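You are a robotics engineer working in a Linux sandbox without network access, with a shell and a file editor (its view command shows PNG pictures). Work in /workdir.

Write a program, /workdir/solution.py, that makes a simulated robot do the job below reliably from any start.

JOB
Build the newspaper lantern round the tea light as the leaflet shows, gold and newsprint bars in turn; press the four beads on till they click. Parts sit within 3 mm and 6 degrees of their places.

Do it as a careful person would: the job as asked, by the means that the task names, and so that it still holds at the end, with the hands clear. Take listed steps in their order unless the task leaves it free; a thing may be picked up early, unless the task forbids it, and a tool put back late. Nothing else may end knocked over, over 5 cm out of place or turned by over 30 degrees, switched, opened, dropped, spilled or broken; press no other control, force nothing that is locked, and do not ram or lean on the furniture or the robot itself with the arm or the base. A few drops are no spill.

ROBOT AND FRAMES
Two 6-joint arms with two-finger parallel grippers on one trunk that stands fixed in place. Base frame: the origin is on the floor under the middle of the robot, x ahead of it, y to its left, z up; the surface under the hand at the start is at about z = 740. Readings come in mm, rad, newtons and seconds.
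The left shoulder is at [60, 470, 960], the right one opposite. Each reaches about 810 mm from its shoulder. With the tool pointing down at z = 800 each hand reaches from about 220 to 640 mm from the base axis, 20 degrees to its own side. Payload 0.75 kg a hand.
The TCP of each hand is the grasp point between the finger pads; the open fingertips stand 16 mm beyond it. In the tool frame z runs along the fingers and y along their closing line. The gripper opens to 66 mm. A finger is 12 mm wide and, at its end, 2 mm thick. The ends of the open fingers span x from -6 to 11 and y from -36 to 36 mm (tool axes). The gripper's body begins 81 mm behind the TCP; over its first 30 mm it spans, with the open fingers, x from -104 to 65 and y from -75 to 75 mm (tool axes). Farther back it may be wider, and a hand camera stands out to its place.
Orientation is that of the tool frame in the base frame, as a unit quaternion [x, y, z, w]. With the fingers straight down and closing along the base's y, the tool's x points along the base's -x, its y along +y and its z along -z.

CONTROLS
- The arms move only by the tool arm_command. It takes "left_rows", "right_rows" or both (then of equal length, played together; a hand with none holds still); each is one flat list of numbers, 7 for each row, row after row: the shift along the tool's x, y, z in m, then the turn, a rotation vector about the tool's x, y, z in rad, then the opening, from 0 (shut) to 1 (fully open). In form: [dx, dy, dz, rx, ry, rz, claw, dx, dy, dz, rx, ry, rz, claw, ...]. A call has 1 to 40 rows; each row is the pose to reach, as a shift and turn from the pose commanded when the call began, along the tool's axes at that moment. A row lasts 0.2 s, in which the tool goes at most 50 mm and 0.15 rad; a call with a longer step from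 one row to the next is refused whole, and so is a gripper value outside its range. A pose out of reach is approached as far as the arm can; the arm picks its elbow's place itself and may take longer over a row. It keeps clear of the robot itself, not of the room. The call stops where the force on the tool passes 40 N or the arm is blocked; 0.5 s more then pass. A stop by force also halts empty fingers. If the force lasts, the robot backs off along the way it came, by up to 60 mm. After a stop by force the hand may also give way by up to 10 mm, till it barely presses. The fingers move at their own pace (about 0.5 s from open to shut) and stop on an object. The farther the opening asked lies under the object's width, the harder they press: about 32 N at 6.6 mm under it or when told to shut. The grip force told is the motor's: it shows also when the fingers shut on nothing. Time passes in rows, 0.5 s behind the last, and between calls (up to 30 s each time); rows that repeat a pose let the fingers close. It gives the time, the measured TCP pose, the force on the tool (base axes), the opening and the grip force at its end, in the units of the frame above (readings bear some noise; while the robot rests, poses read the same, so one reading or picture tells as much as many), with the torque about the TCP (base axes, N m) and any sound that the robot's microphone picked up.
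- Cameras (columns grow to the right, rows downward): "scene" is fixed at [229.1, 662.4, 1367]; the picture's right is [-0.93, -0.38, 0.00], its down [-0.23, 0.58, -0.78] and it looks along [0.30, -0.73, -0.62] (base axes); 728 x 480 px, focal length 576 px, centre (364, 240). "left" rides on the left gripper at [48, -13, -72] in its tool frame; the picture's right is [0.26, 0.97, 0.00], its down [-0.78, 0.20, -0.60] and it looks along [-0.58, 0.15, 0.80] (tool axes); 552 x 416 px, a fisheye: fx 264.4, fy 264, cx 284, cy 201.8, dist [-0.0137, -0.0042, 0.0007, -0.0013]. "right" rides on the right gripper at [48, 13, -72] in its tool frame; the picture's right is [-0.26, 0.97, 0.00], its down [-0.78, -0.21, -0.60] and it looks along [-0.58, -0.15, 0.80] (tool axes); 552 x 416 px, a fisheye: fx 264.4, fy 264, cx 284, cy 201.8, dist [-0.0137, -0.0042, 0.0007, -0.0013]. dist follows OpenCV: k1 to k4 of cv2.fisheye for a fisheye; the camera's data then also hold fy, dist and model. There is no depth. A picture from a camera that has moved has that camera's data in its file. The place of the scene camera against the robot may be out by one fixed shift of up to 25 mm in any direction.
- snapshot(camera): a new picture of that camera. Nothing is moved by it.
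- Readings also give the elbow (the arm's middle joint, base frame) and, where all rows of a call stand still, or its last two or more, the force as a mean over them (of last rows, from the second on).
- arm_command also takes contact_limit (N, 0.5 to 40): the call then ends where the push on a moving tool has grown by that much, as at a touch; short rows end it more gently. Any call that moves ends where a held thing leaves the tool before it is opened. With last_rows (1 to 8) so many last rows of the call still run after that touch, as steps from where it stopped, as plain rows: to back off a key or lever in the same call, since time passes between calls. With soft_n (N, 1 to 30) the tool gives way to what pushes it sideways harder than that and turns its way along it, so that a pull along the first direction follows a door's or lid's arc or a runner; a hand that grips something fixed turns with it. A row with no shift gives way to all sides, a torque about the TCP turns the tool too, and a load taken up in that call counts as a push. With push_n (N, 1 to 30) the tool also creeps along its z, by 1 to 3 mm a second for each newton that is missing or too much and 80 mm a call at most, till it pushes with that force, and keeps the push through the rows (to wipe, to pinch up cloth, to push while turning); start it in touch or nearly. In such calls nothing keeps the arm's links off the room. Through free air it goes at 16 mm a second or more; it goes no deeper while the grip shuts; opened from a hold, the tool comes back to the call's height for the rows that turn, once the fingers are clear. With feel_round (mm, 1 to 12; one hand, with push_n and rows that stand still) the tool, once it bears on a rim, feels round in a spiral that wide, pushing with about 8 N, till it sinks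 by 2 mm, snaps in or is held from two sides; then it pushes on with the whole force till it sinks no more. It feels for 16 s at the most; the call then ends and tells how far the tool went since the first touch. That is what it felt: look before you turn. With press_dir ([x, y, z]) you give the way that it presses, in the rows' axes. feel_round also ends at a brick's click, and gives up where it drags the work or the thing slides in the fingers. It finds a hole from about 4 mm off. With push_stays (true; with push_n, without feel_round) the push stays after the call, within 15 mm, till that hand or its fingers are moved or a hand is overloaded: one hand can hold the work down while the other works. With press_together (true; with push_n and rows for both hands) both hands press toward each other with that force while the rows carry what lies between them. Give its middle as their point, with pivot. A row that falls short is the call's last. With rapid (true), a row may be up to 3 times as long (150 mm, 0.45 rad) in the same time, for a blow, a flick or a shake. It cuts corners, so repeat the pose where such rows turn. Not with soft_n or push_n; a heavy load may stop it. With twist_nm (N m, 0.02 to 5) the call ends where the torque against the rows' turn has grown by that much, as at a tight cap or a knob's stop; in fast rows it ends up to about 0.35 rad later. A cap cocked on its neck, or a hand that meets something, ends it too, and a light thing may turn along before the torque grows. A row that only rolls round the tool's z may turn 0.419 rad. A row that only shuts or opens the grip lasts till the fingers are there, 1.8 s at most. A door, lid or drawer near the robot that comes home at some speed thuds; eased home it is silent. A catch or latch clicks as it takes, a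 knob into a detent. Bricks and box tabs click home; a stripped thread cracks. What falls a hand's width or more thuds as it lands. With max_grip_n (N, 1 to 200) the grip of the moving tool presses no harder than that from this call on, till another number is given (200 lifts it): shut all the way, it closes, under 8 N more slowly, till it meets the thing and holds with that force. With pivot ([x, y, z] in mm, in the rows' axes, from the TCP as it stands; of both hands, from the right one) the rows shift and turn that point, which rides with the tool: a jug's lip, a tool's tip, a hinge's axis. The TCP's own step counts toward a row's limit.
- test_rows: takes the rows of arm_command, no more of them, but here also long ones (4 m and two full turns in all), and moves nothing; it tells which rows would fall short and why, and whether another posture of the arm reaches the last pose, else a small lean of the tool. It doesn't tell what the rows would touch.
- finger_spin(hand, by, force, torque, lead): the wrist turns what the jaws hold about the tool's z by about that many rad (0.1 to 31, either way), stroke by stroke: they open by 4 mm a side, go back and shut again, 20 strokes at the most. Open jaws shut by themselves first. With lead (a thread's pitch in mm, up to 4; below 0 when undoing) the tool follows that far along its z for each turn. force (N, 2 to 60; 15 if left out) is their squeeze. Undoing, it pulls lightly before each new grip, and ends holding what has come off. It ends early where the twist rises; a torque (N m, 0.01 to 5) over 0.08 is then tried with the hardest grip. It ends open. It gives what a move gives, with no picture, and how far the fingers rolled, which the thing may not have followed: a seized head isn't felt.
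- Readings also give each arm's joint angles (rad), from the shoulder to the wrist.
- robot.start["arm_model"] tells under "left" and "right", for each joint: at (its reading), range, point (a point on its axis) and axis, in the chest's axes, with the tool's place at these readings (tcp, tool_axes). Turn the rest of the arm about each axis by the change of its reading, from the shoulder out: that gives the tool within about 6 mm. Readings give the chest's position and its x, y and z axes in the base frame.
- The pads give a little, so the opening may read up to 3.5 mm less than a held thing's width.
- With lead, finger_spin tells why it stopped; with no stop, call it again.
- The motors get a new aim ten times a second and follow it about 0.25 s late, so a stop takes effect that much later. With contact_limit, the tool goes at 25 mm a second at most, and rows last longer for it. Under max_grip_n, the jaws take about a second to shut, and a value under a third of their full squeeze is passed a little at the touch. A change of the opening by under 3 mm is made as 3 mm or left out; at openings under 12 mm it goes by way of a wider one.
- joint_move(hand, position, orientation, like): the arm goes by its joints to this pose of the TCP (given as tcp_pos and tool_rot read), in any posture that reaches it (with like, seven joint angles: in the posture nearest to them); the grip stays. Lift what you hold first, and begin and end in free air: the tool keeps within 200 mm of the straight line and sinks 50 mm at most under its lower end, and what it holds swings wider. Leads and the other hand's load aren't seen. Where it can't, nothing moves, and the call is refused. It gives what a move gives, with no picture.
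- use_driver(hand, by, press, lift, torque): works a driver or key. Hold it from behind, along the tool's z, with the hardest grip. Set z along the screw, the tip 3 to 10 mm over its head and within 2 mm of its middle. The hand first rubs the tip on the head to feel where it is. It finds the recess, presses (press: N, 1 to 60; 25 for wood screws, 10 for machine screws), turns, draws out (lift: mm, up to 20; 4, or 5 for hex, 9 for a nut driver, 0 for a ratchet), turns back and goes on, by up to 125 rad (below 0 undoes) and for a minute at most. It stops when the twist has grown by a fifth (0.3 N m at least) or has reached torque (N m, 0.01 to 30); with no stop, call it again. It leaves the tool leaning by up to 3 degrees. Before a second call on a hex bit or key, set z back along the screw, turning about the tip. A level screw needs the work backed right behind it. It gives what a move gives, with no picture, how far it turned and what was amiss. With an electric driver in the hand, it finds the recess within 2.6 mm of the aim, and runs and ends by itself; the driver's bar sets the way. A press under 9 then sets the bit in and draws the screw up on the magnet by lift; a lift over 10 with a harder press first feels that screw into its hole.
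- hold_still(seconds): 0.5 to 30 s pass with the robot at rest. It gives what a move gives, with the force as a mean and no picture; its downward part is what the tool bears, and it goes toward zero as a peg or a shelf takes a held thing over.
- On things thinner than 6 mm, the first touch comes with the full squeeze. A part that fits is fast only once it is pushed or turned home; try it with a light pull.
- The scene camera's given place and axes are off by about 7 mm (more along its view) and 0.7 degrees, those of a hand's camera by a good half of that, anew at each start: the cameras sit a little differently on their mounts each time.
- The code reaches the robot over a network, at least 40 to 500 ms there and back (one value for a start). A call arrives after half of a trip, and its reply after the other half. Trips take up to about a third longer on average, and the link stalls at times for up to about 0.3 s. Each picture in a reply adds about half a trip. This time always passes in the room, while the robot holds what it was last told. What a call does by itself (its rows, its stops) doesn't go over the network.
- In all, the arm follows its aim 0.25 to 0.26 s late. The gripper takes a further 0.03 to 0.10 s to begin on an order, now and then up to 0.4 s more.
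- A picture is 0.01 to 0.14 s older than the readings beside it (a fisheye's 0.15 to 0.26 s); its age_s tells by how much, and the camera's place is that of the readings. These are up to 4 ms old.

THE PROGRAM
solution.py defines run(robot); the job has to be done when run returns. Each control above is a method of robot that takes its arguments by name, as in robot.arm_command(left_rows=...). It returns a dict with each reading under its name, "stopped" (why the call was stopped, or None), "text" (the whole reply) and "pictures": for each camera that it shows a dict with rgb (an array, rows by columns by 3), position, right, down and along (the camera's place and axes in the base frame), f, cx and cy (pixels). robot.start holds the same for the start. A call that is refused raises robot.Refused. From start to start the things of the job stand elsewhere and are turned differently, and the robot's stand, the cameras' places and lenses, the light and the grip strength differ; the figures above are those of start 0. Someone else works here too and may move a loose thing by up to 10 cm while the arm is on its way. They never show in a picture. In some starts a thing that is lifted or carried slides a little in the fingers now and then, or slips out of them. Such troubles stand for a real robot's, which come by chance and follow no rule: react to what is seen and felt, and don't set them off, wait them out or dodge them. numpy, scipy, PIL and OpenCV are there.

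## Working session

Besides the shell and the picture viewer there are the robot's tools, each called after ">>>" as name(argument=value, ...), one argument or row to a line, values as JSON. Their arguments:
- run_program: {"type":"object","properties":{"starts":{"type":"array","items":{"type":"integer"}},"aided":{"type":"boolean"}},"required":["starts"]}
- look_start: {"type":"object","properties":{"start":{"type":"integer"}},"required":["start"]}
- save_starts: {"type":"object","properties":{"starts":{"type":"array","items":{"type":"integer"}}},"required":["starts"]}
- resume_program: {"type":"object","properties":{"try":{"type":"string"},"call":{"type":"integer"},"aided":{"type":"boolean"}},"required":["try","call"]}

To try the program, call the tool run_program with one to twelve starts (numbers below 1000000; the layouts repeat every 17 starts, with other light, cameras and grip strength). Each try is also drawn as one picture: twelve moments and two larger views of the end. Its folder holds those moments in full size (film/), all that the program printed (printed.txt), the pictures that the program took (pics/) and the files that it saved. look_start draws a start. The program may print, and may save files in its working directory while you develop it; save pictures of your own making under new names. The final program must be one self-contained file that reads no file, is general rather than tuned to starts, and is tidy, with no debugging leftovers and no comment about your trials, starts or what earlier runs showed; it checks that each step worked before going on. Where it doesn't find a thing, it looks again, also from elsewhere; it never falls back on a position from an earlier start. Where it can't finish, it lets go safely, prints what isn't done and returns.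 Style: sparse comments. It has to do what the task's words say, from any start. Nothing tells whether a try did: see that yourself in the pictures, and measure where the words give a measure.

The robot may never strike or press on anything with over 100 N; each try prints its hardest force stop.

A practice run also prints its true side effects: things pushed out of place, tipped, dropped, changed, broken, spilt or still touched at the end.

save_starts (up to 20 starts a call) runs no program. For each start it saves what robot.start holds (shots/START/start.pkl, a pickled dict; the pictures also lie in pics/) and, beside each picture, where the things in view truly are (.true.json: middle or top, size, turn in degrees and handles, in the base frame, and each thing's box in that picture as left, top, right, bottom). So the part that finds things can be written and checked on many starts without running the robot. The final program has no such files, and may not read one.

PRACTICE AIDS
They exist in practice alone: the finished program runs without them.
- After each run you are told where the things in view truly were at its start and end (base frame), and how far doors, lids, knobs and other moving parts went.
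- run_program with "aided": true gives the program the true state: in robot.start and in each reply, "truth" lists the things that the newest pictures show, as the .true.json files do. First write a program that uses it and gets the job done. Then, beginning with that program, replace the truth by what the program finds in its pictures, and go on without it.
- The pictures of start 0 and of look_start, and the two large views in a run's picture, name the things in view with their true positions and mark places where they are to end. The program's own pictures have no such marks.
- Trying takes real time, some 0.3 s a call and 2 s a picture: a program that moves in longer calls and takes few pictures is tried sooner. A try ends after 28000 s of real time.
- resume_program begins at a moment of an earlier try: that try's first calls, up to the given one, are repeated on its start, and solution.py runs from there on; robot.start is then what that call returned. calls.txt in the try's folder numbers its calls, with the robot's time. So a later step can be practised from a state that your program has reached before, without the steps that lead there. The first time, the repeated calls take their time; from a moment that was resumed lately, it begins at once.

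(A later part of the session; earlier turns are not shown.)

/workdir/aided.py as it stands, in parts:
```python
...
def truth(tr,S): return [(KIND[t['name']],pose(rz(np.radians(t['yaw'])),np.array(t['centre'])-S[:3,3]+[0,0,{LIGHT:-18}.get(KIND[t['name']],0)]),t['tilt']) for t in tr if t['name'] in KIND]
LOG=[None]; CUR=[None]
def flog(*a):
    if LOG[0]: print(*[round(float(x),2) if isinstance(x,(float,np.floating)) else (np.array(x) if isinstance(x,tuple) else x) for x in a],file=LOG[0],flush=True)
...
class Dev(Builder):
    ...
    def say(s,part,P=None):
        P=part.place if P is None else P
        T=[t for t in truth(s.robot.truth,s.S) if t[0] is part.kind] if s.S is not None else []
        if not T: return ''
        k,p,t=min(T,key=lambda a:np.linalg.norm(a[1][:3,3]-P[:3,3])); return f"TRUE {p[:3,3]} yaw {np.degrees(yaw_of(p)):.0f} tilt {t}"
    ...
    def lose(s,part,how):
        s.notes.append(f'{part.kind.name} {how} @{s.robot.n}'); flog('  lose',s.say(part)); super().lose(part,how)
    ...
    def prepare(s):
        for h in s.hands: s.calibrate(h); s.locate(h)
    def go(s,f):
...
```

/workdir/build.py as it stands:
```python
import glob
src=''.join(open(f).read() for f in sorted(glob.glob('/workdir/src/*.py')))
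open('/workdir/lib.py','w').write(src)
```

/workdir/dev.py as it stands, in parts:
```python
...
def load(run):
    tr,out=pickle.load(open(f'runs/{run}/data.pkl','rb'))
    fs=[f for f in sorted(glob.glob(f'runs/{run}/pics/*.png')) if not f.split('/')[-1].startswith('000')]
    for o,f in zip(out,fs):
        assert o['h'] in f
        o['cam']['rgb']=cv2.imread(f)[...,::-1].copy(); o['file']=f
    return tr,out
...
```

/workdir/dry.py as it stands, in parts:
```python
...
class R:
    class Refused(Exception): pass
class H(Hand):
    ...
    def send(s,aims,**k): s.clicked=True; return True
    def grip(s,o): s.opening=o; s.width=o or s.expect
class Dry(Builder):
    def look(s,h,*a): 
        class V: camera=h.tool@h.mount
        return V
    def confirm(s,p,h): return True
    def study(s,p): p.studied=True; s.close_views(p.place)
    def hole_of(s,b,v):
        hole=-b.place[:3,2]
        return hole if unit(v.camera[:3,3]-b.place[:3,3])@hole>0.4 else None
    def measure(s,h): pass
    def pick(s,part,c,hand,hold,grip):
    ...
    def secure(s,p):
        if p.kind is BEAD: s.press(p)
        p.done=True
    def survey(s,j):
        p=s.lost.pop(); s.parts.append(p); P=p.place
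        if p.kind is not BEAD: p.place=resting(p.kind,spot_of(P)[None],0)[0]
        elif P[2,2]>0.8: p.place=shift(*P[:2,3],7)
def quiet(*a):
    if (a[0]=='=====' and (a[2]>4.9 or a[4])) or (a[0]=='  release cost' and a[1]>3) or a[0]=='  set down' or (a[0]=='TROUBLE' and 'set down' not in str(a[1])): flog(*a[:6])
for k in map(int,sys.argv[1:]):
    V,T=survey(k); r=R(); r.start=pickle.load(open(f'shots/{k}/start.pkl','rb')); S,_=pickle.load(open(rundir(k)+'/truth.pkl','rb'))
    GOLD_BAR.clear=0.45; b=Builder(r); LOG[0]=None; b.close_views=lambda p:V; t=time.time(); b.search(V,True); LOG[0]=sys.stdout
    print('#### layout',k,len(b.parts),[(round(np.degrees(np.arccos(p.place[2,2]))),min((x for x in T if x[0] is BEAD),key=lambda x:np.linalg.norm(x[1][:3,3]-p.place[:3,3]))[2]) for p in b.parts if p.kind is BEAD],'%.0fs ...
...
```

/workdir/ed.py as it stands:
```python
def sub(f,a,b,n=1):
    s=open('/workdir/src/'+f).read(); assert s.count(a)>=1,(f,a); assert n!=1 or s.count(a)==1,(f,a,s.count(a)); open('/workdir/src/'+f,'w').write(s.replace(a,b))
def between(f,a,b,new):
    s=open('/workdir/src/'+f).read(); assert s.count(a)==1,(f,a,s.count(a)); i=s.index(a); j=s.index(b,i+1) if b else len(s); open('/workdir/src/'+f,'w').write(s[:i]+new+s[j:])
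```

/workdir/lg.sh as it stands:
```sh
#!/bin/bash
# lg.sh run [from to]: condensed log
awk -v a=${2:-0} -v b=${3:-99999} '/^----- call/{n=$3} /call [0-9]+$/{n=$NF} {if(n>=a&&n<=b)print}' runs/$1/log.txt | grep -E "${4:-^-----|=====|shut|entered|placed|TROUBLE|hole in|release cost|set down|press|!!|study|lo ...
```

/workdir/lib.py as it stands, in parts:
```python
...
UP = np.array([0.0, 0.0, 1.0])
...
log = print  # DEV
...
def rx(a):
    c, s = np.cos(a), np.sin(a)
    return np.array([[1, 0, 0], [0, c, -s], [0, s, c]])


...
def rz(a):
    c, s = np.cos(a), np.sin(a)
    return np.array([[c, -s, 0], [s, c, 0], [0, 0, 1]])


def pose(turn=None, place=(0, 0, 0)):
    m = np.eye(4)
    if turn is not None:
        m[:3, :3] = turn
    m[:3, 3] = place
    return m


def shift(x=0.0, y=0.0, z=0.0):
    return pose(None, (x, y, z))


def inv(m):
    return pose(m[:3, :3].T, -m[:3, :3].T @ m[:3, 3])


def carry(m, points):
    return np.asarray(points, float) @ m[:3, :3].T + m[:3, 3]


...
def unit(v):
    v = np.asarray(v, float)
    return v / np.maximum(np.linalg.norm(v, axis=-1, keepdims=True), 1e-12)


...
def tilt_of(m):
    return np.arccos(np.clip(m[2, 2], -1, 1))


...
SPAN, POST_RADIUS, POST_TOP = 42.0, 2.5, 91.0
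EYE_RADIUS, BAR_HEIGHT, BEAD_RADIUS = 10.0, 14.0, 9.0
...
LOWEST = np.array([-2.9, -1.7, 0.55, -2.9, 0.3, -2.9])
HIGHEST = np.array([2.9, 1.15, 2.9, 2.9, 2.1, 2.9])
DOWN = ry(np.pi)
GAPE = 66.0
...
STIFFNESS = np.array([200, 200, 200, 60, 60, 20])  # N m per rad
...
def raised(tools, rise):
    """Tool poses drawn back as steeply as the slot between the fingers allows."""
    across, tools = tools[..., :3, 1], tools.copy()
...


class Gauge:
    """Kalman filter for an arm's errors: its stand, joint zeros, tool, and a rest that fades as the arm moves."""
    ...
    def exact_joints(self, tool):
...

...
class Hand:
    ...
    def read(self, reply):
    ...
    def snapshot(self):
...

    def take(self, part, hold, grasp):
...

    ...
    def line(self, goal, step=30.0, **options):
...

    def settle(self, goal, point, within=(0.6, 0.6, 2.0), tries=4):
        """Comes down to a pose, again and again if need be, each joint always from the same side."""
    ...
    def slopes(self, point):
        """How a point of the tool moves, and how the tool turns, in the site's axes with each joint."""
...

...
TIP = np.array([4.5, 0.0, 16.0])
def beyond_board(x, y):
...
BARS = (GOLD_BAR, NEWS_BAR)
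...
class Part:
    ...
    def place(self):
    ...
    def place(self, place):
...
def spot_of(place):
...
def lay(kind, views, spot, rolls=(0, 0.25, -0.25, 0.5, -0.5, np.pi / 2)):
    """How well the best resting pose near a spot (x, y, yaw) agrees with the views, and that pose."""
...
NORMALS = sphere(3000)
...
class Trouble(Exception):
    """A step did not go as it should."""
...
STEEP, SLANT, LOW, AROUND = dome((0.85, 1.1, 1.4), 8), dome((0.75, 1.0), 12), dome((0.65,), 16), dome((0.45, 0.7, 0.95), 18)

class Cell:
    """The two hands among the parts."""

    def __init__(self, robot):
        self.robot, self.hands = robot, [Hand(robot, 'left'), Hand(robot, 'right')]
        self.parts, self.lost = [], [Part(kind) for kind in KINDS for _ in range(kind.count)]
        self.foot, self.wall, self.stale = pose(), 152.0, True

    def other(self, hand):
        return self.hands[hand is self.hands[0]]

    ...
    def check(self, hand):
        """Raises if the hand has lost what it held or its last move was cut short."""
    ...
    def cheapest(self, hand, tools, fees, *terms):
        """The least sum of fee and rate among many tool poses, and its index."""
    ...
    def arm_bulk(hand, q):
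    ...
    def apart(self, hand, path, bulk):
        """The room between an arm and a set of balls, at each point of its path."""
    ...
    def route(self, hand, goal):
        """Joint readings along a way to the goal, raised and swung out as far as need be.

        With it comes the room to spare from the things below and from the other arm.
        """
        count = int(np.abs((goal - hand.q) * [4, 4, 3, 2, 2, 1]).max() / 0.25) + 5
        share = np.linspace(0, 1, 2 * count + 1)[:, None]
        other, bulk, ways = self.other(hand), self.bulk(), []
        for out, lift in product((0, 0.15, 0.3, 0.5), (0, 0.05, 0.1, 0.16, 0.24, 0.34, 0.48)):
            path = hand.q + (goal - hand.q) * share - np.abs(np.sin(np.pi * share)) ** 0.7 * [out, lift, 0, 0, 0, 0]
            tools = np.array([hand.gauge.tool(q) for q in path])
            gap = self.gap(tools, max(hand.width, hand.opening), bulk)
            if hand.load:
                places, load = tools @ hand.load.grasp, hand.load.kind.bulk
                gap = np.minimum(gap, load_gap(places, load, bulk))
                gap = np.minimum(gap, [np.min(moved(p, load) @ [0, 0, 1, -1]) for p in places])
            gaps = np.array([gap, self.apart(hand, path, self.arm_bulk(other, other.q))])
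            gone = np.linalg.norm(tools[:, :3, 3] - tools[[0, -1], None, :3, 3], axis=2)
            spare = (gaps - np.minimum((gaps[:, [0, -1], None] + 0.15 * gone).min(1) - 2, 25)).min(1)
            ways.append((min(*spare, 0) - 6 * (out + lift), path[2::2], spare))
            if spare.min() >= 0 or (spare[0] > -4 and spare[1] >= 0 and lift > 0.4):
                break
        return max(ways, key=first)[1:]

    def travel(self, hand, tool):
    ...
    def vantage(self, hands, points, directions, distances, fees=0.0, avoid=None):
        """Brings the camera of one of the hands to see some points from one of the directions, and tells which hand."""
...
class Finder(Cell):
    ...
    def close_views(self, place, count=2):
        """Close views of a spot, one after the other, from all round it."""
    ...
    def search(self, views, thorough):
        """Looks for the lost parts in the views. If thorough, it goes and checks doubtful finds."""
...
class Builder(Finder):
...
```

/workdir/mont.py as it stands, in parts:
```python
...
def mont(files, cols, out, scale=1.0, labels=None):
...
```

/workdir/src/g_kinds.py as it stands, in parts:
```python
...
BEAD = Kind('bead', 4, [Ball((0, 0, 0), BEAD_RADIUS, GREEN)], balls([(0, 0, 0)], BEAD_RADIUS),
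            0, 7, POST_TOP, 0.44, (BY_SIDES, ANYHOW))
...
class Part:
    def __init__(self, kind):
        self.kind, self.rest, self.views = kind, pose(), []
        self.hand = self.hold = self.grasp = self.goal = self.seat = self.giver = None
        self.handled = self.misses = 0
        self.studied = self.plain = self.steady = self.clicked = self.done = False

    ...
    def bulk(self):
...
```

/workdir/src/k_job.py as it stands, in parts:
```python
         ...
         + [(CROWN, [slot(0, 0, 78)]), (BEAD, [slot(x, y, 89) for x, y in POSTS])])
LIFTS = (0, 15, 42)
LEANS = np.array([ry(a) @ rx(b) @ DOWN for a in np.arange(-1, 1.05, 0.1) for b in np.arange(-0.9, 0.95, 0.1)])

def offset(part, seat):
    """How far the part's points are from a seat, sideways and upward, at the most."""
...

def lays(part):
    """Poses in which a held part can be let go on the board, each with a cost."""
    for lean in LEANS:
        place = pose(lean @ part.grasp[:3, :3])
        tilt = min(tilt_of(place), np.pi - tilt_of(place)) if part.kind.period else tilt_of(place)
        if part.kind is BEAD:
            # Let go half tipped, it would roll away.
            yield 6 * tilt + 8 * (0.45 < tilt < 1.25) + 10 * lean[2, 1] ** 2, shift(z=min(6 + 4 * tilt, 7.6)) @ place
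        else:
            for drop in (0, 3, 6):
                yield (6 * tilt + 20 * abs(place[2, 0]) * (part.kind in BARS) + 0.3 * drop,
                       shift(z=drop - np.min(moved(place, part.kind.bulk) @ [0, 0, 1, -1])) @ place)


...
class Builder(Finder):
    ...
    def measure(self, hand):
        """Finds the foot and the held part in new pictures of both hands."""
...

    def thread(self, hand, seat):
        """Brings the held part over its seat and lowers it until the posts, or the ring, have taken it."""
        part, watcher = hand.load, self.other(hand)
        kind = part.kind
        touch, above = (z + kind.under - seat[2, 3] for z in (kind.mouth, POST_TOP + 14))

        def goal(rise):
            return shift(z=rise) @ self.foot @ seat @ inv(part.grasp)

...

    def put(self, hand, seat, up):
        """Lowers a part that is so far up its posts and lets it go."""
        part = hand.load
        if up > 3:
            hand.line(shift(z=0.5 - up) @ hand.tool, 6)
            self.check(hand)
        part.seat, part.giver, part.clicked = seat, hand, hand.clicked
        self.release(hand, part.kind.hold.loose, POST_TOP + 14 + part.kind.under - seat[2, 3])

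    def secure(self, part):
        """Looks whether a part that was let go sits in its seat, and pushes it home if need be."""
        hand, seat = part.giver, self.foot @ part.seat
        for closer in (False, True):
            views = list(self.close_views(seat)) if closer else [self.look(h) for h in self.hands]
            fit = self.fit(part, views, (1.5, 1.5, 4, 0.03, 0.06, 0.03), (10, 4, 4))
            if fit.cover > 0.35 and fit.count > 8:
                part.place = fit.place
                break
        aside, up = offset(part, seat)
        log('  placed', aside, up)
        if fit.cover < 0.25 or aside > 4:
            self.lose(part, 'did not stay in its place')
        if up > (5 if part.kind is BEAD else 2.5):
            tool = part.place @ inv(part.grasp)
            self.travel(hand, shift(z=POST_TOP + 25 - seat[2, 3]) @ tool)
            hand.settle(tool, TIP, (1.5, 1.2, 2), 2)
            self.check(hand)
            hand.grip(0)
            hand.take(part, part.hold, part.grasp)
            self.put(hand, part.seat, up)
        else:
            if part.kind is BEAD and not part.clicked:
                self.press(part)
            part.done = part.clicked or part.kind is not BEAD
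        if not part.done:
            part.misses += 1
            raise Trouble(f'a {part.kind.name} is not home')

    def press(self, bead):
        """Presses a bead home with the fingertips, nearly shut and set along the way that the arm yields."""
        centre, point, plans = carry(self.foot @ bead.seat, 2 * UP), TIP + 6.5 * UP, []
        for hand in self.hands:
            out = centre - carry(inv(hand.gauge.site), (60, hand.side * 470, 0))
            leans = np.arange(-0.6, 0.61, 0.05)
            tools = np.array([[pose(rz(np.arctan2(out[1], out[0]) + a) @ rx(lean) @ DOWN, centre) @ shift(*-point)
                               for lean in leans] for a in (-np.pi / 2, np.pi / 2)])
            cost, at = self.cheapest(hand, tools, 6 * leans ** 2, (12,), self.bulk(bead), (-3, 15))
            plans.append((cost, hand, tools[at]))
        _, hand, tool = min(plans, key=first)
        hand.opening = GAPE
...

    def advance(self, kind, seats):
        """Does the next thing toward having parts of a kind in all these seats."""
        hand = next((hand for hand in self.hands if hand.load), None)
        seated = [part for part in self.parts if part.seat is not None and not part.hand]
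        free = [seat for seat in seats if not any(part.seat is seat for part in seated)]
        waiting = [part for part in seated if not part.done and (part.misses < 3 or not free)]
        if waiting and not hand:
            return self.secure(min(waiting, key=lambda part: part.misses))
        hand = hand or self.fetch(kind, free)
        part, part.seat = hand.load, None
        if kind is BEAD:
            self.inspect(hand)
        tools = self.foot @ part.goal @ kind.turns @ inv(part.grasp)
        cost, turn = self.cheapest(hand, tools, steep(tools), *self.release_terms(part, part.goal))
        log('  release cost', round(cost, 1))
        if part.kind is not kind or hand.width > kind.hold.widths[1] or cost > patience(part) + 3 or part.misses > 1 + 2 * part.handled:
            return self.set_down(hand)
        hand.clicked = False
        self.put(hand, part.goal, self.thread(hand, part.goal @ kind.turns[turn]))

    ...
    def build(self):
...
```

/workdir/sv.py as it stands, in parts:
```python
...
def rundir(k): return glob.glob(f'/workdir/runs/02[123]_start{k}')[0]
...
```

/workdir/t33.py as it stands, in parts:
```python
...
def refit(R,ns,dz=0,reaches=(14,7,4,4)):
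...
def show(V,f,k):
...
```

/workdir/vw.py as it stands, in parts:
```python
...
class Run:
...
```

```bash
cd /workdir && cat > t38.py <<'EOF'
from t33 import *
ims=[]
for run,ns,dz in (('024_start25',(140,141),6),('024_start25',(48,49),0)):
    V,f,k,p=refit(Run(run),ns,dz); print(f.place[:3,3],f.cover,f.count,[v.camera[:3,3] for v in V]); ims+=show(V,f,k)
mont(ims,2,'v/a.png',0.95)
EOF
python t38.py; ./lg.sh 024_start25 95 145 'look|fit|TRUE|foot|vantage' | head -40
```

```text
[-41.22   1.12 107.39] 0.6166361560374656 67 [array([-215.18,   62.61,  179.38]), array([-55.9 , -72.18, 185.24])]
[ 43.03   1.04 104.21] 0.5282244405823555 81 [array([-125.67,   60.65,  185.07]), array([ 25.59, -93.26, 157.27])]
 [-42.77 5.21 107.52] TRUE [-42. 3. 112.] yaw -91 tilt 1 call 102
 foot [ 0.07 0.01 -0.04 -0. -0.01 -0.02] part [-42.77 5.21 107.52 1.36 -3.33 91.15]
 look left [ 0.39 0.18 -0.13 -0.07 0.04 0.11] 0.96 201
 look right [0.04 0.39 0.01 0.04 0.04 0.03] 0.89 279
 fit newsprint bar [ 0.15 -0.16 0.11 -1.16 -1.05 -0.1 ] 0.45 54
 [-42.34 0.25 99.52] TRUE [-42. -2. 104.] yaw -92 tilt 3 call 108
 fit newsprint bar [ 0.14 -0.17 0.2 -1.09 -0.98 -0.12] 0.46 56
 [-42.33 0.24 99.61] TRUE [-42. -2. 104.] yaw -92 tilt 3 call 108
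 foot [ 0.09 0.14 -0.03 -0.01 0. -0.11] part [-42.33 0.24 99.61 -0.28 -1.49 89.44]
 look left [ 0.09 0.06 0.07 -0.03 0.01 0.07] 0.97 187
 look right [ 0.09 0.48 0.13 -0.01 0.06 -0.06] 0.96 303
 fit newsprint bar [ 0.21 0.01 -1.77 -0.9 1.2 0.19] 0.45 54
 [-42.54 2.81 88.19] TRUE [-42. 1. 94.] yaw -92 tilt 4 call 111
 fit newsprint bar [ 0.2 -0.04 -1.81 -0.92 1.27 0.14] 0.44 54
 [-42.49 2.81 88.15] TRUE [-42. 1. 94.] yaw -92 tilt 4 call 111
 vantage left 1.69 [ 1.18 0.35 2.2 -2.29 0.67 -1.87]
 look left [-0.01 0.09 0.06 -0.06 0.01 0.04] 0.97 237
 look right [ 0.21 0.13 0.14 -0.01 0.03 0.01] 0.96 308
 fit newsprint bar [ 0.17 0.05 -1.49 -0.97 0.8 0.2 ] 0.54 59
 [-41.18 1.46 113.88] TRUE [-40. -1. 120.] yaw -92 tilt 4 call 115
 foot [ 0.03 0.02 -0.01 -0. -0.01 -0.04] part [-41.18 1.46 113.88 -1.39 -0.5 89.5 ]
 look left [ 0.04 0.07 0.06 -0.01 0.01 0.02] 0.97 231
 look right [-0.01 0.11 -0.09 0. -0.01 -0.01] 0.94 305
 fit newsprint bar [ 0.09 -0.11 -0.49 -0.52 0.18 -0.19] 0.56 71
 [-41.43 0.78 101.43] TRUE [-41. -2. 108.] yaw -92 tilt 4 call 121
 foot [ 0.02 0.01 -0.03 -0. -0. -0.04] part [-41.43 0.78 101.43 -0.82 -0.44 89.35]
 look left [-0.02 0.06 0.03 0.01 -0. 0.02] 0.97 191
 look right [-0.2 0.19 0.02 0.01 0.02 -0.02] 0.96 303
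 fit newsprint bar [ 0. -0.1 -0.48 0.01 0.87 0.13] 0.51 56
 [-42.48 2.36 88.14] TRUE [-42. 0. 95.] yaw -92 tilt 4 call 124
 foot [ 0.01 -0.02 -0.01 0. -0. -0.07] part [-42.48 2.36 88.14 -0.75 0.5 89.88]
 look left [-0.03 0.04 -0.05 -0.01 -0.02 0.01] 0.96 230
 look right [-0.54 -0.28 -0.99 0.12 -0.04 -0.07] 0.97 310
 fit newsprint bar [ 0.04 -0.04 -0.25 0.07 0.01 -0.23] 0.58 73
 [-41.44 0.59 100.8 ] TRUE [-41. -2. 107.] yaw -92 tilt 4 call 131
 foot [-0.05 -0.09 -0.07 0. 0. -0.06] part [-41.44 0.59 100.8 -0.36 -0.14 89.33]
 look left [ 0.03 0.06 -0.05 0. -0. 0.01] 0.97 193
 look right [ 0.37 0.35 0.67 -0.12 0.01 0.08] 0.87 283
 fit newsprint bar [-0.01 -0.03 -0.1 -0.07 0.18 0.04] 0.49 55
 [-42.12 2.76 88.48] TRUE [-42. 0. 95.] yaw -91 tilt 3 call 134
```

View /workdir/v/a.png

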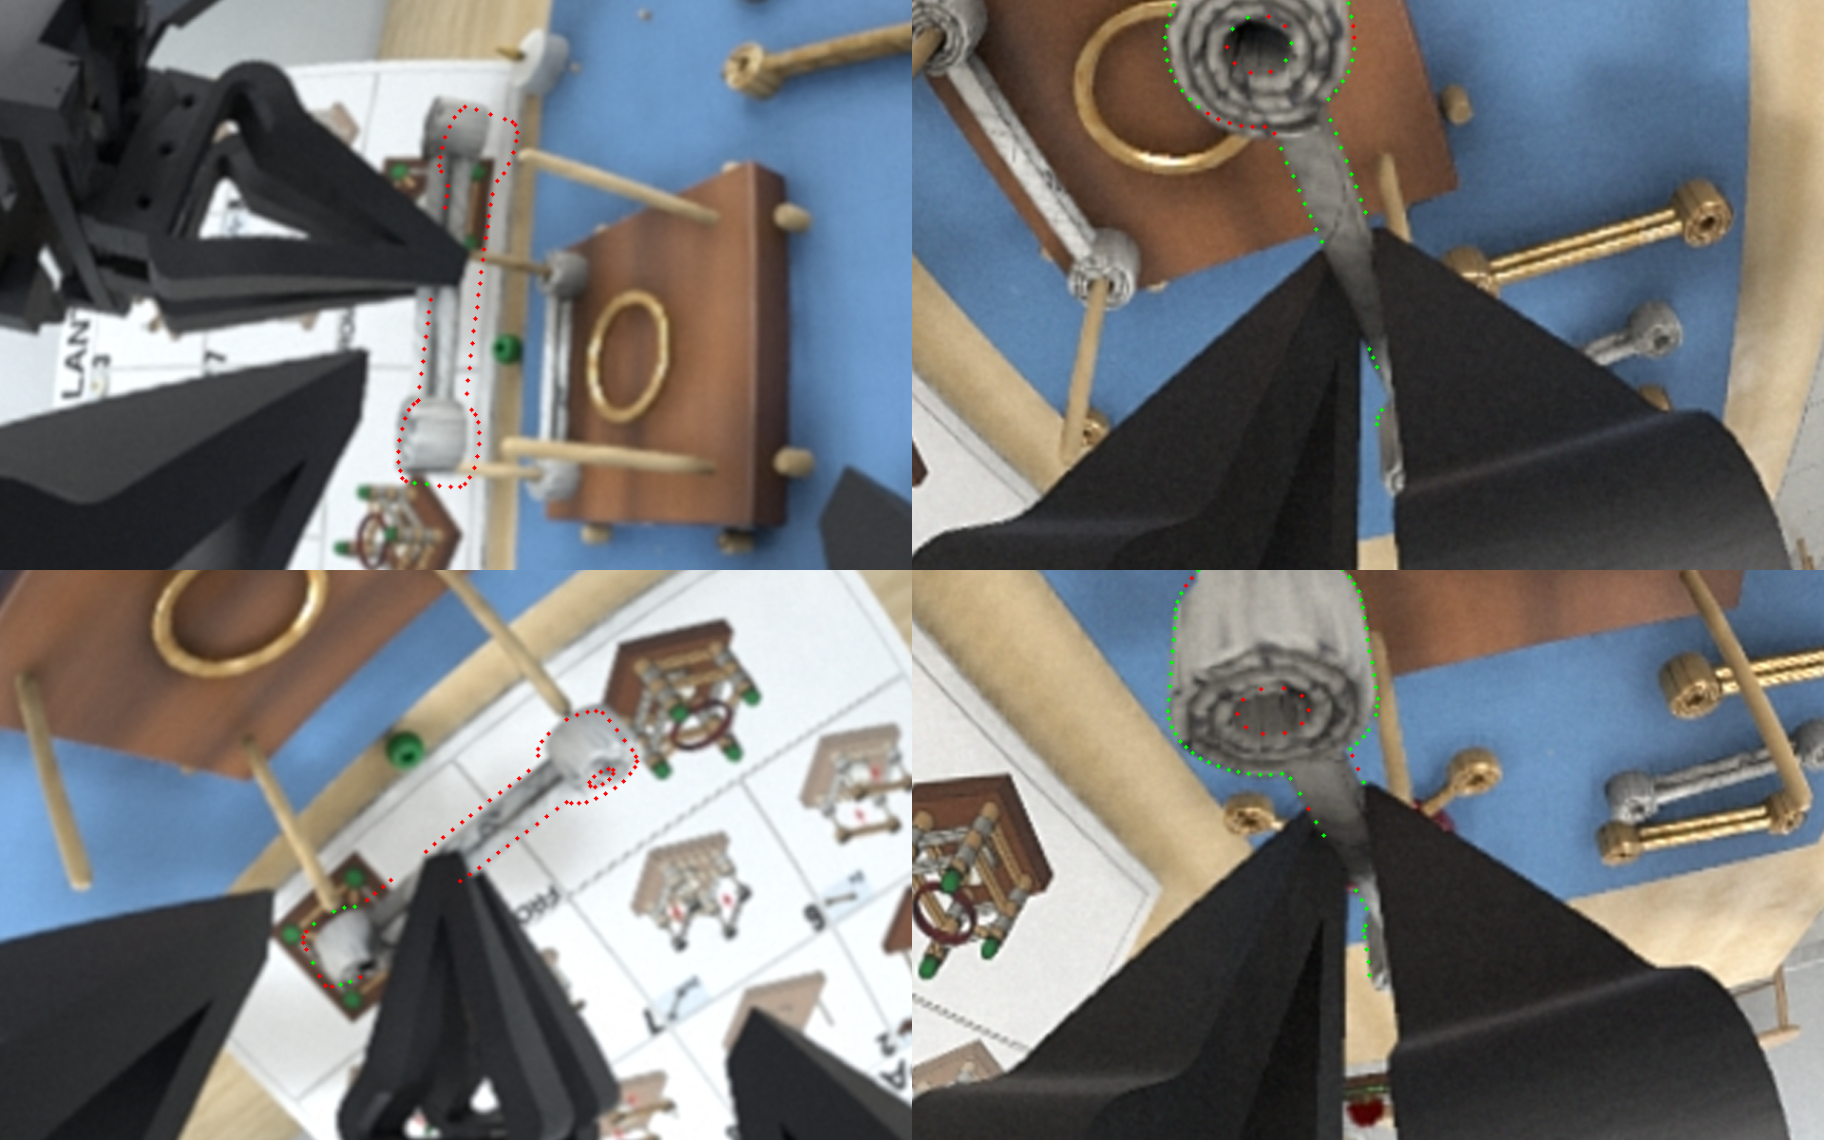

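```bash
cd /workdir && python - <<'EOF'
from ed import *
F='k_job.py'
between(F,"    def thread(self, hand, seat):","    def put(",'''    def watch(self, hand, tools):
        """Brings the other hand to watch the held part at the first of these tool poses, from a new side each time."""
        part, watcher = hand.load, self.other(hand)
        points = carry(tools[0] @ part.grasp, part.kind.bulk[::3, :3])
        sight = unit(carry(tools[0], hand.mount[:3, 3]) - points.mean(0))
        # Outlines show best against the board.
        behind = points[:, None] - AROUND * points[:, None, 2:] / AROUND[:, 2:]
        fees = 3 * (AROUND @ sight) ** 2 + 4 * np.mean(beyond_board(*behind.T[:2]) > -10, 1) * (part.kind is not BEAD)
        fees += sum(2 * np.maximum(AROUND @ side, 0) ** 8 for side in part.sides)
        self.vantage([watcher], points, AROUND, (170, 200, 240), fees, [hand.gauge.exact_joints(tool) for tool in tools])
        part.sides.append(unit(carry(watcher.tool, watcher.mount[:3, 3]) - points.mean(0)))

    def thread(self, hand, seat):
        """Brings the held part over its seat and lowers it until the posts, or the ring, have taken it."""
        part, kind = hand.load, hand.load.kind
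        touch, above = (z + kind.under - seat[2, 3] for z in (kind.mouth, POST_TOP + 14))
        # A bead that misses its post turns in the fingers, so it gets one short try.
        tries, hover, depth, near = (1, 3, 5.5, 0.9) if kind is BEAD else (3, 4, 10, 1.2)

        def goal(rise):
            return shift(z=rise) @ self.foot @ seat @ inv(part.grasp)

        self.travel(hand, goal(above))
        for _ in range(tries):
            self.watch(hand, [goal(rise) for rise in (touch, 0, above + 15)])
            if part.place[2, 3] > seat[2, 3] + touch + 25:
                hand.line(goal(touch + 14), 12)
                self.check(hand)
            self.measure(hand)
            for _ in range(4):
                hand.settle(goal(touch + hover), part.grasp[:3, 3], (0.6, 0.6, 1.5))
                self.check(hand)
                self.measure(hand)
                log('  offset', offset(part, self.foot @ seat))
                if offset(part, self.foot @ seat)[0] < near:
                    break
            hand.line(goal(max(touch - depth, -1)), 2.5)
            self.check(hand)
            self.measure(hand)
            aside, up = offset(part, self.foot @ seat)
            log('  entered', aside, up, touch)
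            if aside < 2.5 and up < touch - 2.5:
                return up
            hand.line(shift(z=depth + 7) @ hand.tool, 5)
            self.check(hand)
        part.misses += 1
        raise Trouble(f'a {kind.name} does not go into its place')

''')
sub('g_kinds.py',"self.kind, self.rest, self.views = kind, pose(), []","self.kind, self.rest, self.views, self.sides = kind, pose(), [], []")
between(F,"    def secure(self, part):","    def advance(",'''    def secure(self, part):
        """Looks whether a part that was let go sits in its seat, and pushes it home if need be."""
        hand, seat, kind = part.giver, self.foot @ part.seat, part.kind
        for closer in (False, True):
            views = list(self.close_views(seat)) if closer else [self.look(h) for h in self.hands]
            fit = self.fit(part, views, (1.5, 1.5, 4, 0.03, 0.06, 0.03), (10, 4, 4))
            if fit.cover > 0.4 and fit.count > 20:
                break
        if fit.cover > 0.25:
            part.place = fit.place
        aside, up = offset(part, seat)
        log('  placed', aside, up)
        if fit.cover <= 0.25 or aside > 4.5:
            self.lose(part, 'did not stay in its place')
        if up > (6 if kind is BEAD else 4):
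            tool = part.place @ inv(part.grasp)
            hand.opening = kind.hold.loose
            self.travel(hand, shift(z=POST_TOP + 25 - seat[2, 3]) @ tool)
            hand.settle(tool, TIP, (1.5, 1.2, 2), 2)
            self.check(hand)
            hand.grip(0)
            hand.take(part, part.hold, part.grasp)
            if kind is not BEAD:
                self.put(hand, part.seat, up)
        else:
            if kind is BEAD and not part.clicked:
                self.press(part, *PRESSES[part.presses % len(PRESSES)])
            part.done = part.clicked or kind is not BEAD
        if not part.done:
            raise Trouble(f'a {kind.name} is not home')

    def press(self, bead, opening, force):
        """Presses a bead home with the fingertips, shut or nearly so and set along the way that the arm yields."""
        centre, leans, plans = carry(self.foot @ bead.seat, 1.7 * UP), np.arange(-0.6, 0.61, 0.05), []
        for hand in self.hands:
            x, y, _ = centre - carry(inv(hand.gauge.site), (60, hand.side * 470, 0))
            turns = [rz(np.arctan2(y, x) + a) @ rx(lean) @ DOWN for a in (-np.pi / 2, np.pi / 2) for lean in leans]
            tools = np.array([pose(turn, centre) @ shift(*-under_tips(turn, opening)) for turn in turns])
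            cost, at = self.cheapest(hand, tools, 6 * np.tile(leans, 2) ** 2, (12,), self.bulk(bead), (-3, 15))
            plans.append((cost, hand, tools[at]))
        _, hand, tool = min(plans, key=first)
        point, bead.presses, hand.opening = carry(inv(tool), centre), bead.presses + 1, GAPE
        self.travel(hand, raised(tool, 25))
        self.look(hand)
        hand.opening, hand.clicked = opening, False
        hand.line(raised(tool, 13), 8)
        for _ in range(3):
            hand.settle(raised(tool, 3.5), point, (1, 0.5, 1), 3)
            self.check(hand)
            fit = self.fit(bead, [self.look(hand)], (1, 1, 1), (6,))
            miss = np.clip((carry(inv(hand.tool), fit.place[:3, 3]) - point)[1], -3, 3)
            log('  centred', miss, carry(inv(hand.tool), fit.place[:3, 3]) - point, carry(inv(hand.tool), centre) - point)
            if fit.cover < 0.55 or abs(miss) < 0.7:
                break
            tool = tool @ shift(y=(carry(inv(tool), fit.place[:3, 3]) - point)[1])
        hand.line(tool, 1.5)
        # Each joint is led by just what a straight push asks of it, so that the tips don't roll the bead.
        start, per_newton = hand.aim, -hand.slopes(point)[2] / 1000 / STIFFNESS
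        hand.send([start + share * force * per_newton for share in (0.2, 0.4, 0.6, 0.8, 1, 1, 1, 0.5, 0)])
        log('  press', opening, force, hand.name, 'lean', tool[2, 1], hand.clicked, carry(hand.tool, point) - centre)
        bead.clicked, hand.opening = hand.clicked, opening and BEAD.hold.loose
        hand.line(raised(tool, 25), 12)
        self.check(hand)

''')
sub(F,'''def lays(part):''','''def under_tips(turn, opening):
    """Where in the tool frame the centre of a bead is when the fingertips bear on it from above."""
    if opening:
        return TIP + np.sqrt(BEAD_RADIUS ** 2 - opening ** 2 / 4) * UP
    return TIP - BEAD_RADIUS * turn[2] - (0, np.clip(12 * turn[2, 1], -1.2, 1.2), 0)


def lays(part):''')
sub(F,"LIFTS = (0, 15, 42)","LIFTS = (0, 15, 42)\nPRESSES = ((0, 14), (12, 14), (0, 18), (7, 16))  # opening and force, tried in turn")
sub('g_kinds.py',"self.handled = self.misses = 0","self.handled = self.misses = self.presses = 0")
sub(F,"(part.misses < 3 or not free)]","(part.presses < 3 or not free)]")
sub(F,"key=lambda part: part.misses))\n        hand = hand or","key=lambda part: part.presses))\n        hand = hand or")
EOF
python build.py
cat > x_full.py <<'EOF'
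import sys; sys.path.insert(0,'/workdir')
from aided import *
CAP=3000
class X(Dev):
    def advance(s,kind,seats):
        if time.time()-s.t0>CAP: raise s.robot.Refused('cap')
        super().advance(kind,seats)
    def press(s,bead,opening,force):
        k=[p for p in s.parts if p.kind is BEAD and p.seat is not None].index(bead) if bead.presses else None
        if not bead.presses: bead.k=sum(p.presses>0 for p in s.parts)
        opening,force=((0,14),(12,14),(0,14),(7,14))[(bead.k+bead.presses)%4]
        super().press(bead,opening,force+2*(bead.presses//2))
        s.robot.snapshot(camera='scene'); flog('  press after',s.say(bead))
def run(robot):
    b=X(robot)
    def job(): b.prepare(); b.build()
    b.go(job)
EOF
python - <<'EOF'
s=open('/workdir/dry.py').read()
s=s.replace("""    def hole_of(s,b,v):
        hole=-b.place[:3,2]
        return hole if unit(v.camera[:3,3]-b.place[:3,3])@hole>0.4 else None
""","""    def fit(s,b,V,*a):
        class F:
            place=b.place; cover=1; count=50
            def hole_signs(turn=np.eye(3)):
                hole=-b.place[:3,2]
                return np.exp(50*(NORMALS@(hole@turn)-1))*(unit(V[0].camera[:3,3]-b.place[:3,3])@hole>0.4)
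        return F
""").replace("s.close_views(p.place)","list(s.close_views(p.place,4 if p.kind is BEAD else 2))").replace("s.press(p)","s.press(p,0,14)").replace("b.close_views=lambda p:V","b.close_views=lambda p,n=2:V").replace("p=s.lost.pop();","s.stale=False; p=s.lost.pop();")
s=s.replace("or a[0]=='  set down'","or a[0] in('  set down','  tight route')")
open('/workdir/dry.py','w').write(s)
EOF
(timeout 560 python dry.py 0 1 2 3 4 5 6 7 8 > d1.txt 2>&1 &) ; timeout 560 python dry.py 9 10 11 12 13 14 15 16 > d2.txt 2>&1; sleep 20; cat d1.txt d2.txt | sed 's/  */ /g' | cut -c1-150
```

```text
#### layout 0 14 [(0, 0), (0, 0), (0, 0), (0, 0)] 12s
 tight route [ -2.38 279.84]
35s
#### layout 1 14 [(0, 0), (0, 0), (0, 109), (0, 0)] 13s
 tight route [ 55. -21.71]
===== bead 11.5 right 1 [129.43 -22.63 -4.88 0. 0. 0. ]
 release cost inf
 set down 3.9 [ -95. -100. 7.07 0.4 -0.04 -3.01]
68s
#### layout 2 14 [(0, 0), (0, 0), (0, 0), (160, 155)] 13s
 tight route [ 55. -21.1]
===== bead 14.3 right 0 [ 102.72 -299.08 -3.18 -2.79 0.15 -0. ]
 release cost inf
 set down 11.8 [-95. 100. 7.6 -1.95 -0.54 -2.04]
35s
#### layout 3 14 [(0, 0), (0, 0), (0, 0), (0, 0)] 12s
 tight route [ 55. -21.29]
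 tight route [ 55. -20.12]
 tight route [12.2 -3.15]
===== bead 9.6 right 1 [132.79 -59.08 -4.11 0. 0. 0. ]
57s
#### layout 4 14 [(0, 0), (0, 0), (0, 0), (0, 0)] 13s
===== newsprint bar 5.0 right 0 [-114. 5.2 7. -0. 0. 1.53]
===== gold bar 9.6 right 2 [102.3 -26. 7. -0. 0. 1.42]
 release cost inf
 set down 4.5 [ -45. -125. 7. -0. 0. -0.22]
36s
#### layout 5 14 [(0, 0), (0, 0), (0, 0), (0, 0)] 14s
===== bead 4.4 left 1 [90.77 20.92 8.05 0. 0. 0. ]
 set down 1.7 [ 30. 125. 6.5 0.11 -0.06 -0.47]
 tight route [ 55. -21.81]
 tight route [ -2.28 170.9 ]
 tight route [ -2.76 242.3 ]
 tight route [ -5.87 241.09]
56s
#### layout 6 14 [(0, 0), (0, 0), (0, 0), (0, 0)] 14s
 tight route [ 55. -21.39]
===== gold bar 9.6 left 1 [142.6 158. -2. 1.21 1.2 1.2 ]
 release cost inf
 set down 6.5 [-95. 50. 11.93 1.79 -2.06 -0.48]
===== newsprint bar 9.8 right 2 [96.8 2.3 7. -0. 0. 1.83]
 release cost inf
 set down 1.0 [ -20. -125. 7. -0. 0. -0.22]
#### layout 9 13 [(0, 0), (0, 0), (0, 0), (0, 0)] 14s
 tight route [ 55. -21.55]
TROUBLE no newsprint bar is to be had
TROUBLE no newsprint bar is to be had
TROUBLE no newsprint bar is to be had
TROUBLE no newsprint bar is to be had
TROUBLE no newsprint bar is to be had
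TROUBLE no newsprint bar is to be had
TROUBLE no newsprint bar is to be had
TROUBLE no newsprint bar is to be had
TROUBLE no newsprint bar is to be had
TROUBLE no newsprint bar is to be had
TROUBLE no newsprint bar is to be had
TROUBLE no newsprint bar is to be had
TROUBLE no newsprint bar is to be had
TROUBLE no newsprint bar is to be had
TROUBLE no newsprint bar is to be had
GAVE UP no newsprint bar is to be had
24s
#### layout 10 14 [(0, 0), (0, 0), (0, 0), (0, 0)] 13s
 tight route [ 55. -32.12]
TROUBLE there is no free way
 tight route [ 55. -32.12]
TROUBLE there is no free way
 tight route [ 55. -32.12]
TROUBLE there is no free way
 tight route [ 55. -32.12]
TROUBLE there is no free way
 tight route [ 55. -32.12]
TROUBLE there is no free way
 tight route [ 55. -32.12]
TROUBLE there is no free way
 tight route [ 55. -32.12]
TROUBLE there is no free way
 tight route [ 55. -32.12]
TROUBLE there is no free way
 tight route [ 55. -32.12]
TROUBLE there is no free way
 tight route [ 55. -32.12]
TROUBLE there is no free way
 tight route [ 55. -32.12]
TROUBLE there is no free way
 tight route [ 55. -32.12]
TROUBLE there is no free way
 tight route [ 55. -32.12]
TROUBLE there is no free way
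 tight route [ 55. -32.12]
TROUBLE there is no free way
 tight route [ 55. -32.12]
TROUBLE there is no free way
GAVE UP there is no free way
26s
#### layout 11 14 [(0, 0), (0, 0), (0, 0), (0, 131)] 14s
 tight route [ 55. -21.48]
===== newsprint bar 10.6 right 1 [104. -18. 8.5 -0.22 -0.15 1.16]
 release cost inf
 set down 2.8 [ -20. -150. 10.7 0.01 0.02 0.85]
 tight route [ -4.17 231.89]
 tight route [ -3.11 224.73]
 tight route [ -2.3 314.92]
49s
#### layout 12 14 [(0, 0), (0, 0), (0, 0), (0, 0)] 15s
 set down 1.7 [ -95. -175. 7. -0. 0. -1.05]
 tight route [ 55. -28.89]
TROUBLE there is no free way
 tight route [ 55. -28.89]
TROUBLE there is no free way
 tight route [ 55. -28.89]
TROUBLE there is no free way
 tight route [ 55. -28.89]
TROUBLE there is no free way
 tight route [ 55. -28.89]
TROUBLE there is no free way
 tight route [ 55. -28.89]
TROUBLE there is no free way
 tight route [ 55. -28.89]
TROUBLE there is no free way
 tight route [ 55. -28.89]
TROUBLE there is no free way
 tight route [ 55. -28.89]
TROUBLE there is no free way
 tight route [ 55. -28.89]
TROUBLE there is no free way
 tight route [ 55. -28.89]
TROUBLE there is no free way
 tight route [ 55. -28.89]
TROUBLE there is no free way
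 tight route [ 55. -28.89]
TROUBLE there is no free way
 tight route [ 55. -28.89]
TROUBLE there is no free way
 tight route [ 55. -28.89]
TROUBLE there is no free way
GAVE UP there is no free way
24s
#### layout 13 14 [(0, 0), (0, 0), (0, 0), (0, 0)] 14s
===== gold bar 5.2 left 0 [-96. 106. 7. 0. 0. 0.]
===== newsprint bar 7.4 right 1 [ 69.1 -304.3 -2. 1.57 -0.01 -0.01]
 release cost inf
 set down 4.3 [ -70. -150. 13.93 0.12 0.12 1.57]
 tight route [-4.27 38.76]
 tight route [ -5.12 346.41]
 tight route [ -5.46 230.95]
38s
#### layout 14 14 [(0, 0), (0, 0), (0, 0), (0, 0)] 15s
 tight route [ 55. -21.45]
 tight route [ -4.66 274.22]
45s
#### layout 15 14 [(0, 0), (0, 0), (0, 0), (0, 0)] 12s
 tight route [ 55. -20.52]
34s
#### layout 16 14 [(0, 0), (0, 0), (0, 0), (0, 0)] 13s
===== newsprint bar 6.0 left 0 [-101.2 288.8 3.02 0.24 0.17 0.13]
===== gold bar 8.3 left 2 [ 49.2 290.8 1.65 -0.01 0.12 0.08]
 release cost inf
 set down 5.2 [-45. 150. 7. -0. -0. 0.52]
===== gold bar 5.5 left 0 [-45. 150. 7. -0. 0. 0.52]
===== bead 5.3 right 0 [116.39 -61.07 7.71 0. 0. 0. ]
37s
```

```bash
cd /workdir && sleep 100; tail -22 d1.txt | sed 's/  */ /g' | cut -c1-150; cat > t39.py <<'EOF'
import sys,traceback
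sys.argv=sys.argv[:1]
exec(open('dry.py').read().split('for k in map')[0])
def q2(*a):
    if a[0]=='  tight route' and a[1][1]<-5:
        f=sys._getframe(1); L=f.f_locals; h=L['hand']; o=L['other']; s=L['self']
        print(a,[x.name for x in traceback.extract_stack()[-6:-1]],h.name,h.q,L['goal'],'other load',bool(o.load),o.q,L['tool'][:3,3]); print(s.apart(h,np.vstack([h.q,L['path']]),s.arm_bulk(o,o.q)).round()); raise KeyError
for k in (10,12,14):
    V,T=survey(k); r=R(); r.start=pickle.load(open(f'shots/{k}/start.pkl','rb')); S,_=pickle.load(open(rundir(k)+'/truth.pkl','rb'))
    GOLD_BAR.clear=0.45; b=Builder(r); LOG[0]=None; b.close_views=lambda p,n=2:V; lib.log=lambda *a:None; b.search(V,True)
    b.__class__=Dry; del b.close_views; b.lost=[]
    for h in b.hands: h.__class__=H; h.gauge=Gauge(h.side,S)
    lib.log=q2
    try: b.build()
    except KeyError: pass
EOF
python t39.py
```

```text
TROUBLE there is no free way
 tight route [ 55. -22.45]
TROUBLE there is no free way
 tight route [ 55. -22.45]
TROUBLE there is no free way
 tight route [ 55. -22.45]
TROUBLE there is no free way
GAVE UP there is no free way
34s
#### layout 8 14 [(0, 0), (0, 0), (0, 0), (148, 155)] 13s
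 tight route [43.34 -9.97]
 tight route [55. -4.94]
===== newsprint bar 8.1 right 2 [ 95.2 -289.7 -5. -0. 0. 0.08]
 release cost inf
 set down 2.1 [-120. -25. 7. -0. -0. 1.57]
===== bead 19.0 right 1 [144.34 -33.06 -2.54 0.22 2.58 0. ]
 release cost inf
 set down 15.1 [-95. 100. 7.6 -0.15 2.12 -0.56]
===== bead 19.1 left 0 [-95. 100. 7.6 -0.15 2.12 -0.56]
 release cost inf
 set down 9.2 [-95. 100. 7.6 -1.63 -0.44 -2.14]
37s
('  tight route', array([ 55.  , -32.12])) ['advance', 'thread', 'watch', 'vantage', 'travel'] left [ 0.25 -0.24  2.03  0.    1.35  0.25] [ 1.33  0.42  2.17 -2.48  0.87  0.37] other load True [ 0.92  0.61  1.31 -0.12  1.38 -0.62] [-138.01  111.03  158.09]
[298. 299. 297. 294. 291. 287. 283. 277. 271. 257. 238. 217. 195. 172. 148. 124. 100.  80.  64.  58.  56.  21.  -5.   1.  33.]
('  tight route', array([ 55.  , -28.89])) ['advance', 'thread', 'watch', 'vantage', 'travel'] left [ 0.25 -0.24  2.03 -0.    1.35  0.25] [ 1.5   0.67  1.42 -1.25  1.32 -1.11] other load True [0.88 0.85 0.86 0.06 1.36 2.44] [-178.37  -11.37  180.73]
[288. 296. 299. 296. 294. 287. 275. 262. 249. 236. 222. 207. 191. 174. 157. 141. 126. 115.  98.  67.  40.  23.  15.  -4.  26.]
('  tight route', array([ 55.  , -21.45])) ['advance', 'thread', 'watch', 'vantage', 'travel'] left [ 0.25 -0.24  2.03  0.    1.35  0.25] [ 1.46  0.51  1.71 -1.5   0.97 -1.03] other load True [ 0.86  0.77  0.99  0.    1.37 -0.71] [-174.79   33.14  179.64]
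[266. 276. 278. 277. 276. 274. 272. 268. 263. 257. 245. 230. 214. 198. 182. 166. 152. 140. 115.  85.  54.  36.  29.   4.  29.]
```

```bash
cd /workdir && python - <<'EOF'
from ed import *
sub('i_cell.py',"""        for out, lift in product((0, 0.15, 0.3, 0.5), (0, 0.05, 0.1, 0.16, 0.24, 0.34, 0.48)):
            path = hand.q + (goal - hand.q) * share - np.abs(np.sin(np.pi * share)) ** 0.7 * [out, lift, 0, 0, 0, 0]
""","""        for (out, back), lift in product(DETOURS, (0, 0.05, 0.1, 0.16, 0.24, 0.34, 0.48)):
            hump = np.abs(np.sin(np.pi * share)) ** 0.7 * [-out, -lift - back, 1.2 * back, 0, 0, 0]
            path = np.clip(hand.q + (goal - hand.q) * share + hump, LOWEST, HIGHEST)
""")
sub('i_cell.py',"- 6 * (out + lift), path","- 6 * (out + back + lift), path")
sub('i_cell.py',"raised and swung out as far as need be","raised, swung out and drawn in as far as need be")
sub('i_cell.py',"""

class Cell:""","""DETOURS = ((0, 0), (0, 0.2), (0.2, 0), (0, 0.4), (0.45, 0), (0.3, 0.4))


class Cell:""")
EOF
python build.py; sed -i 's/for k in (10,12,14)/for k in map(int,ARGS)/; s/^sys.argv=/ARGS=sys.argv[1:]; sys.argv=/' t39.py; (python t39.py 7 8 1 3 > d1.txt &); python t39.py 10 12 14 5; sleep 15; cat d1.txt
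cat > t40.py <<'EOF'
from sv import *
import lib,sys
lib.log=lambda *a:None
for k in map(int,sys.argv[1:]):
    V,T=survey(k); out=[]
    for kind,p,t in T:
        if kind in BARS:
            s,q=lay(kind,V,spot_of(p)); d=np.linalg.norm((q-p)[:2,3])
            if t>3 or s<0.75 or d>2.5: out.append(f'{kind.name[:4]} t{t} s{s:.2f} d{d:.1f} r{np.degrees(tilt_of(q)):.0f}')
    print(k,out)
EOF
python t40.py 0 1 2 3 4 5 6 7 8 9 10 11 12 13 14 15 16
```

```text
('  tight route', array([ 55.  , -10.43])) ['advance', 'thread', 'watch', 'vantage', 'travel'] left [ 0.25 -0.24  2.03  0.    1.35  0.25] [ 1.33  0.41  2.18 -2.49  0.87  0.38] other load True [ 0.96  0.74  1.11 -0.22  1.62 -0.58] [-138.22  114.15  158.09]
[289. 296. 299. 304. 309. 309. 300. 290. 279. 267. 254. 240. 225. 209. 192. 176. 161. 146. 135. 126.  90.  51.  23.  14.  18.]
('  tight route', array([ 55.  , -21.96])) ['advance', 'thread', 'watch', 'vantage', 'travel'] left [ 0.25 -0.24  2.03 -0.    1.35  0.25] [ 1.5   0.67  1.42 -1.25  1.32 -1.11] other load True [0.88 0.85 0.86 0.06 1.36 2.44] [-178.37  -11.37  180.73]
[288. 310. 323. 330. 327. 324. 321. 317. 312. 305. 298. 290. 280. 269. 256. 242. 226. 210. 195. 158. 118.  81.  51.   9.  26.]
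('  tight route', array([55., -7.])) ['advance', 'thread', 'watch', 'vantage', 'travel'] left [ 0.25 -0.24  2.03  0.    1.35  0.25] [ 1.46  0.51  1.71 -1.5   0.97 -1.03] other load True [ 0.86  0.77  0.99  0.    1.37 -0.71] [-174.79   33.14  179.64]
[266. 271. 274. 265. 251. 238. 227. 216. 206. 197. 190. 183. 177. 172. 167. 163. 151. 130. 100.  68.  41.  27.  35.  18.  29.]
('  tight route', array([55.  , -7.56])) ['advance', 'thread', 'watch', 'vantage', 'travel'] left [ 0.25 -0.24  2.03  0.    1.35  0.25] [ 1.45  0.51  1.71 -1.5   0.97 -1.03] other load True [ 0.86  0.77  0.99  0.    1.37 -0.71] [-174.51   32.6   179.68]
[266. 271. 274. 265. 251. 238. 226. 216. 206. 197. 190. 183. 177. 171. 167. 163. 150. 129. 100.  68.  41.  27.  35.  17.  29.]
0 ['news t16 s0.98 d0.8 r11']
1 []
2 ['gold t13 s1.07 d1.7 r9']
3 ['gold t14 s1.04 d0.0 r11']
4 ['news t31 s0.74 d2.5 r17']
5 ['news t11 s1.11 d2.6 r17']
6 ['gold t90 s0.35 d6.3 r90', 'news t12 s1.10 d0.8 r11', 'news t20 s1.34 d1.1 r17']
7 ['news t11 s0.99 d1.9 r11', 'news t9 s1.30 d1.1 r9']
8 []
9 ['news t16 s1.14 d1.7 r10', 'news t90 s0.52 d1.2 r90']
10 ['news t27 s0.90 d2.6 r9']
11 ['gold t10 s1.07 d0.8 r17']
12 ['news t90 s0.56 d1.1 r90', 'news t12 s1.23 d1.7 r11']
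13 ['news t18 s0.87 d3.4 r10', 'news t90 s0.57 d1.7 r90']
14 ['news t10 s0.95 d0.8 r11']
15 []
16 ['gold t16 s0.87 d1.9 r7', 'gold t11 s1.23 d1.7 r11', 'news t9 s1.13 d0.8 r9', 'news t17 s1.16 d3.0 r11']
```

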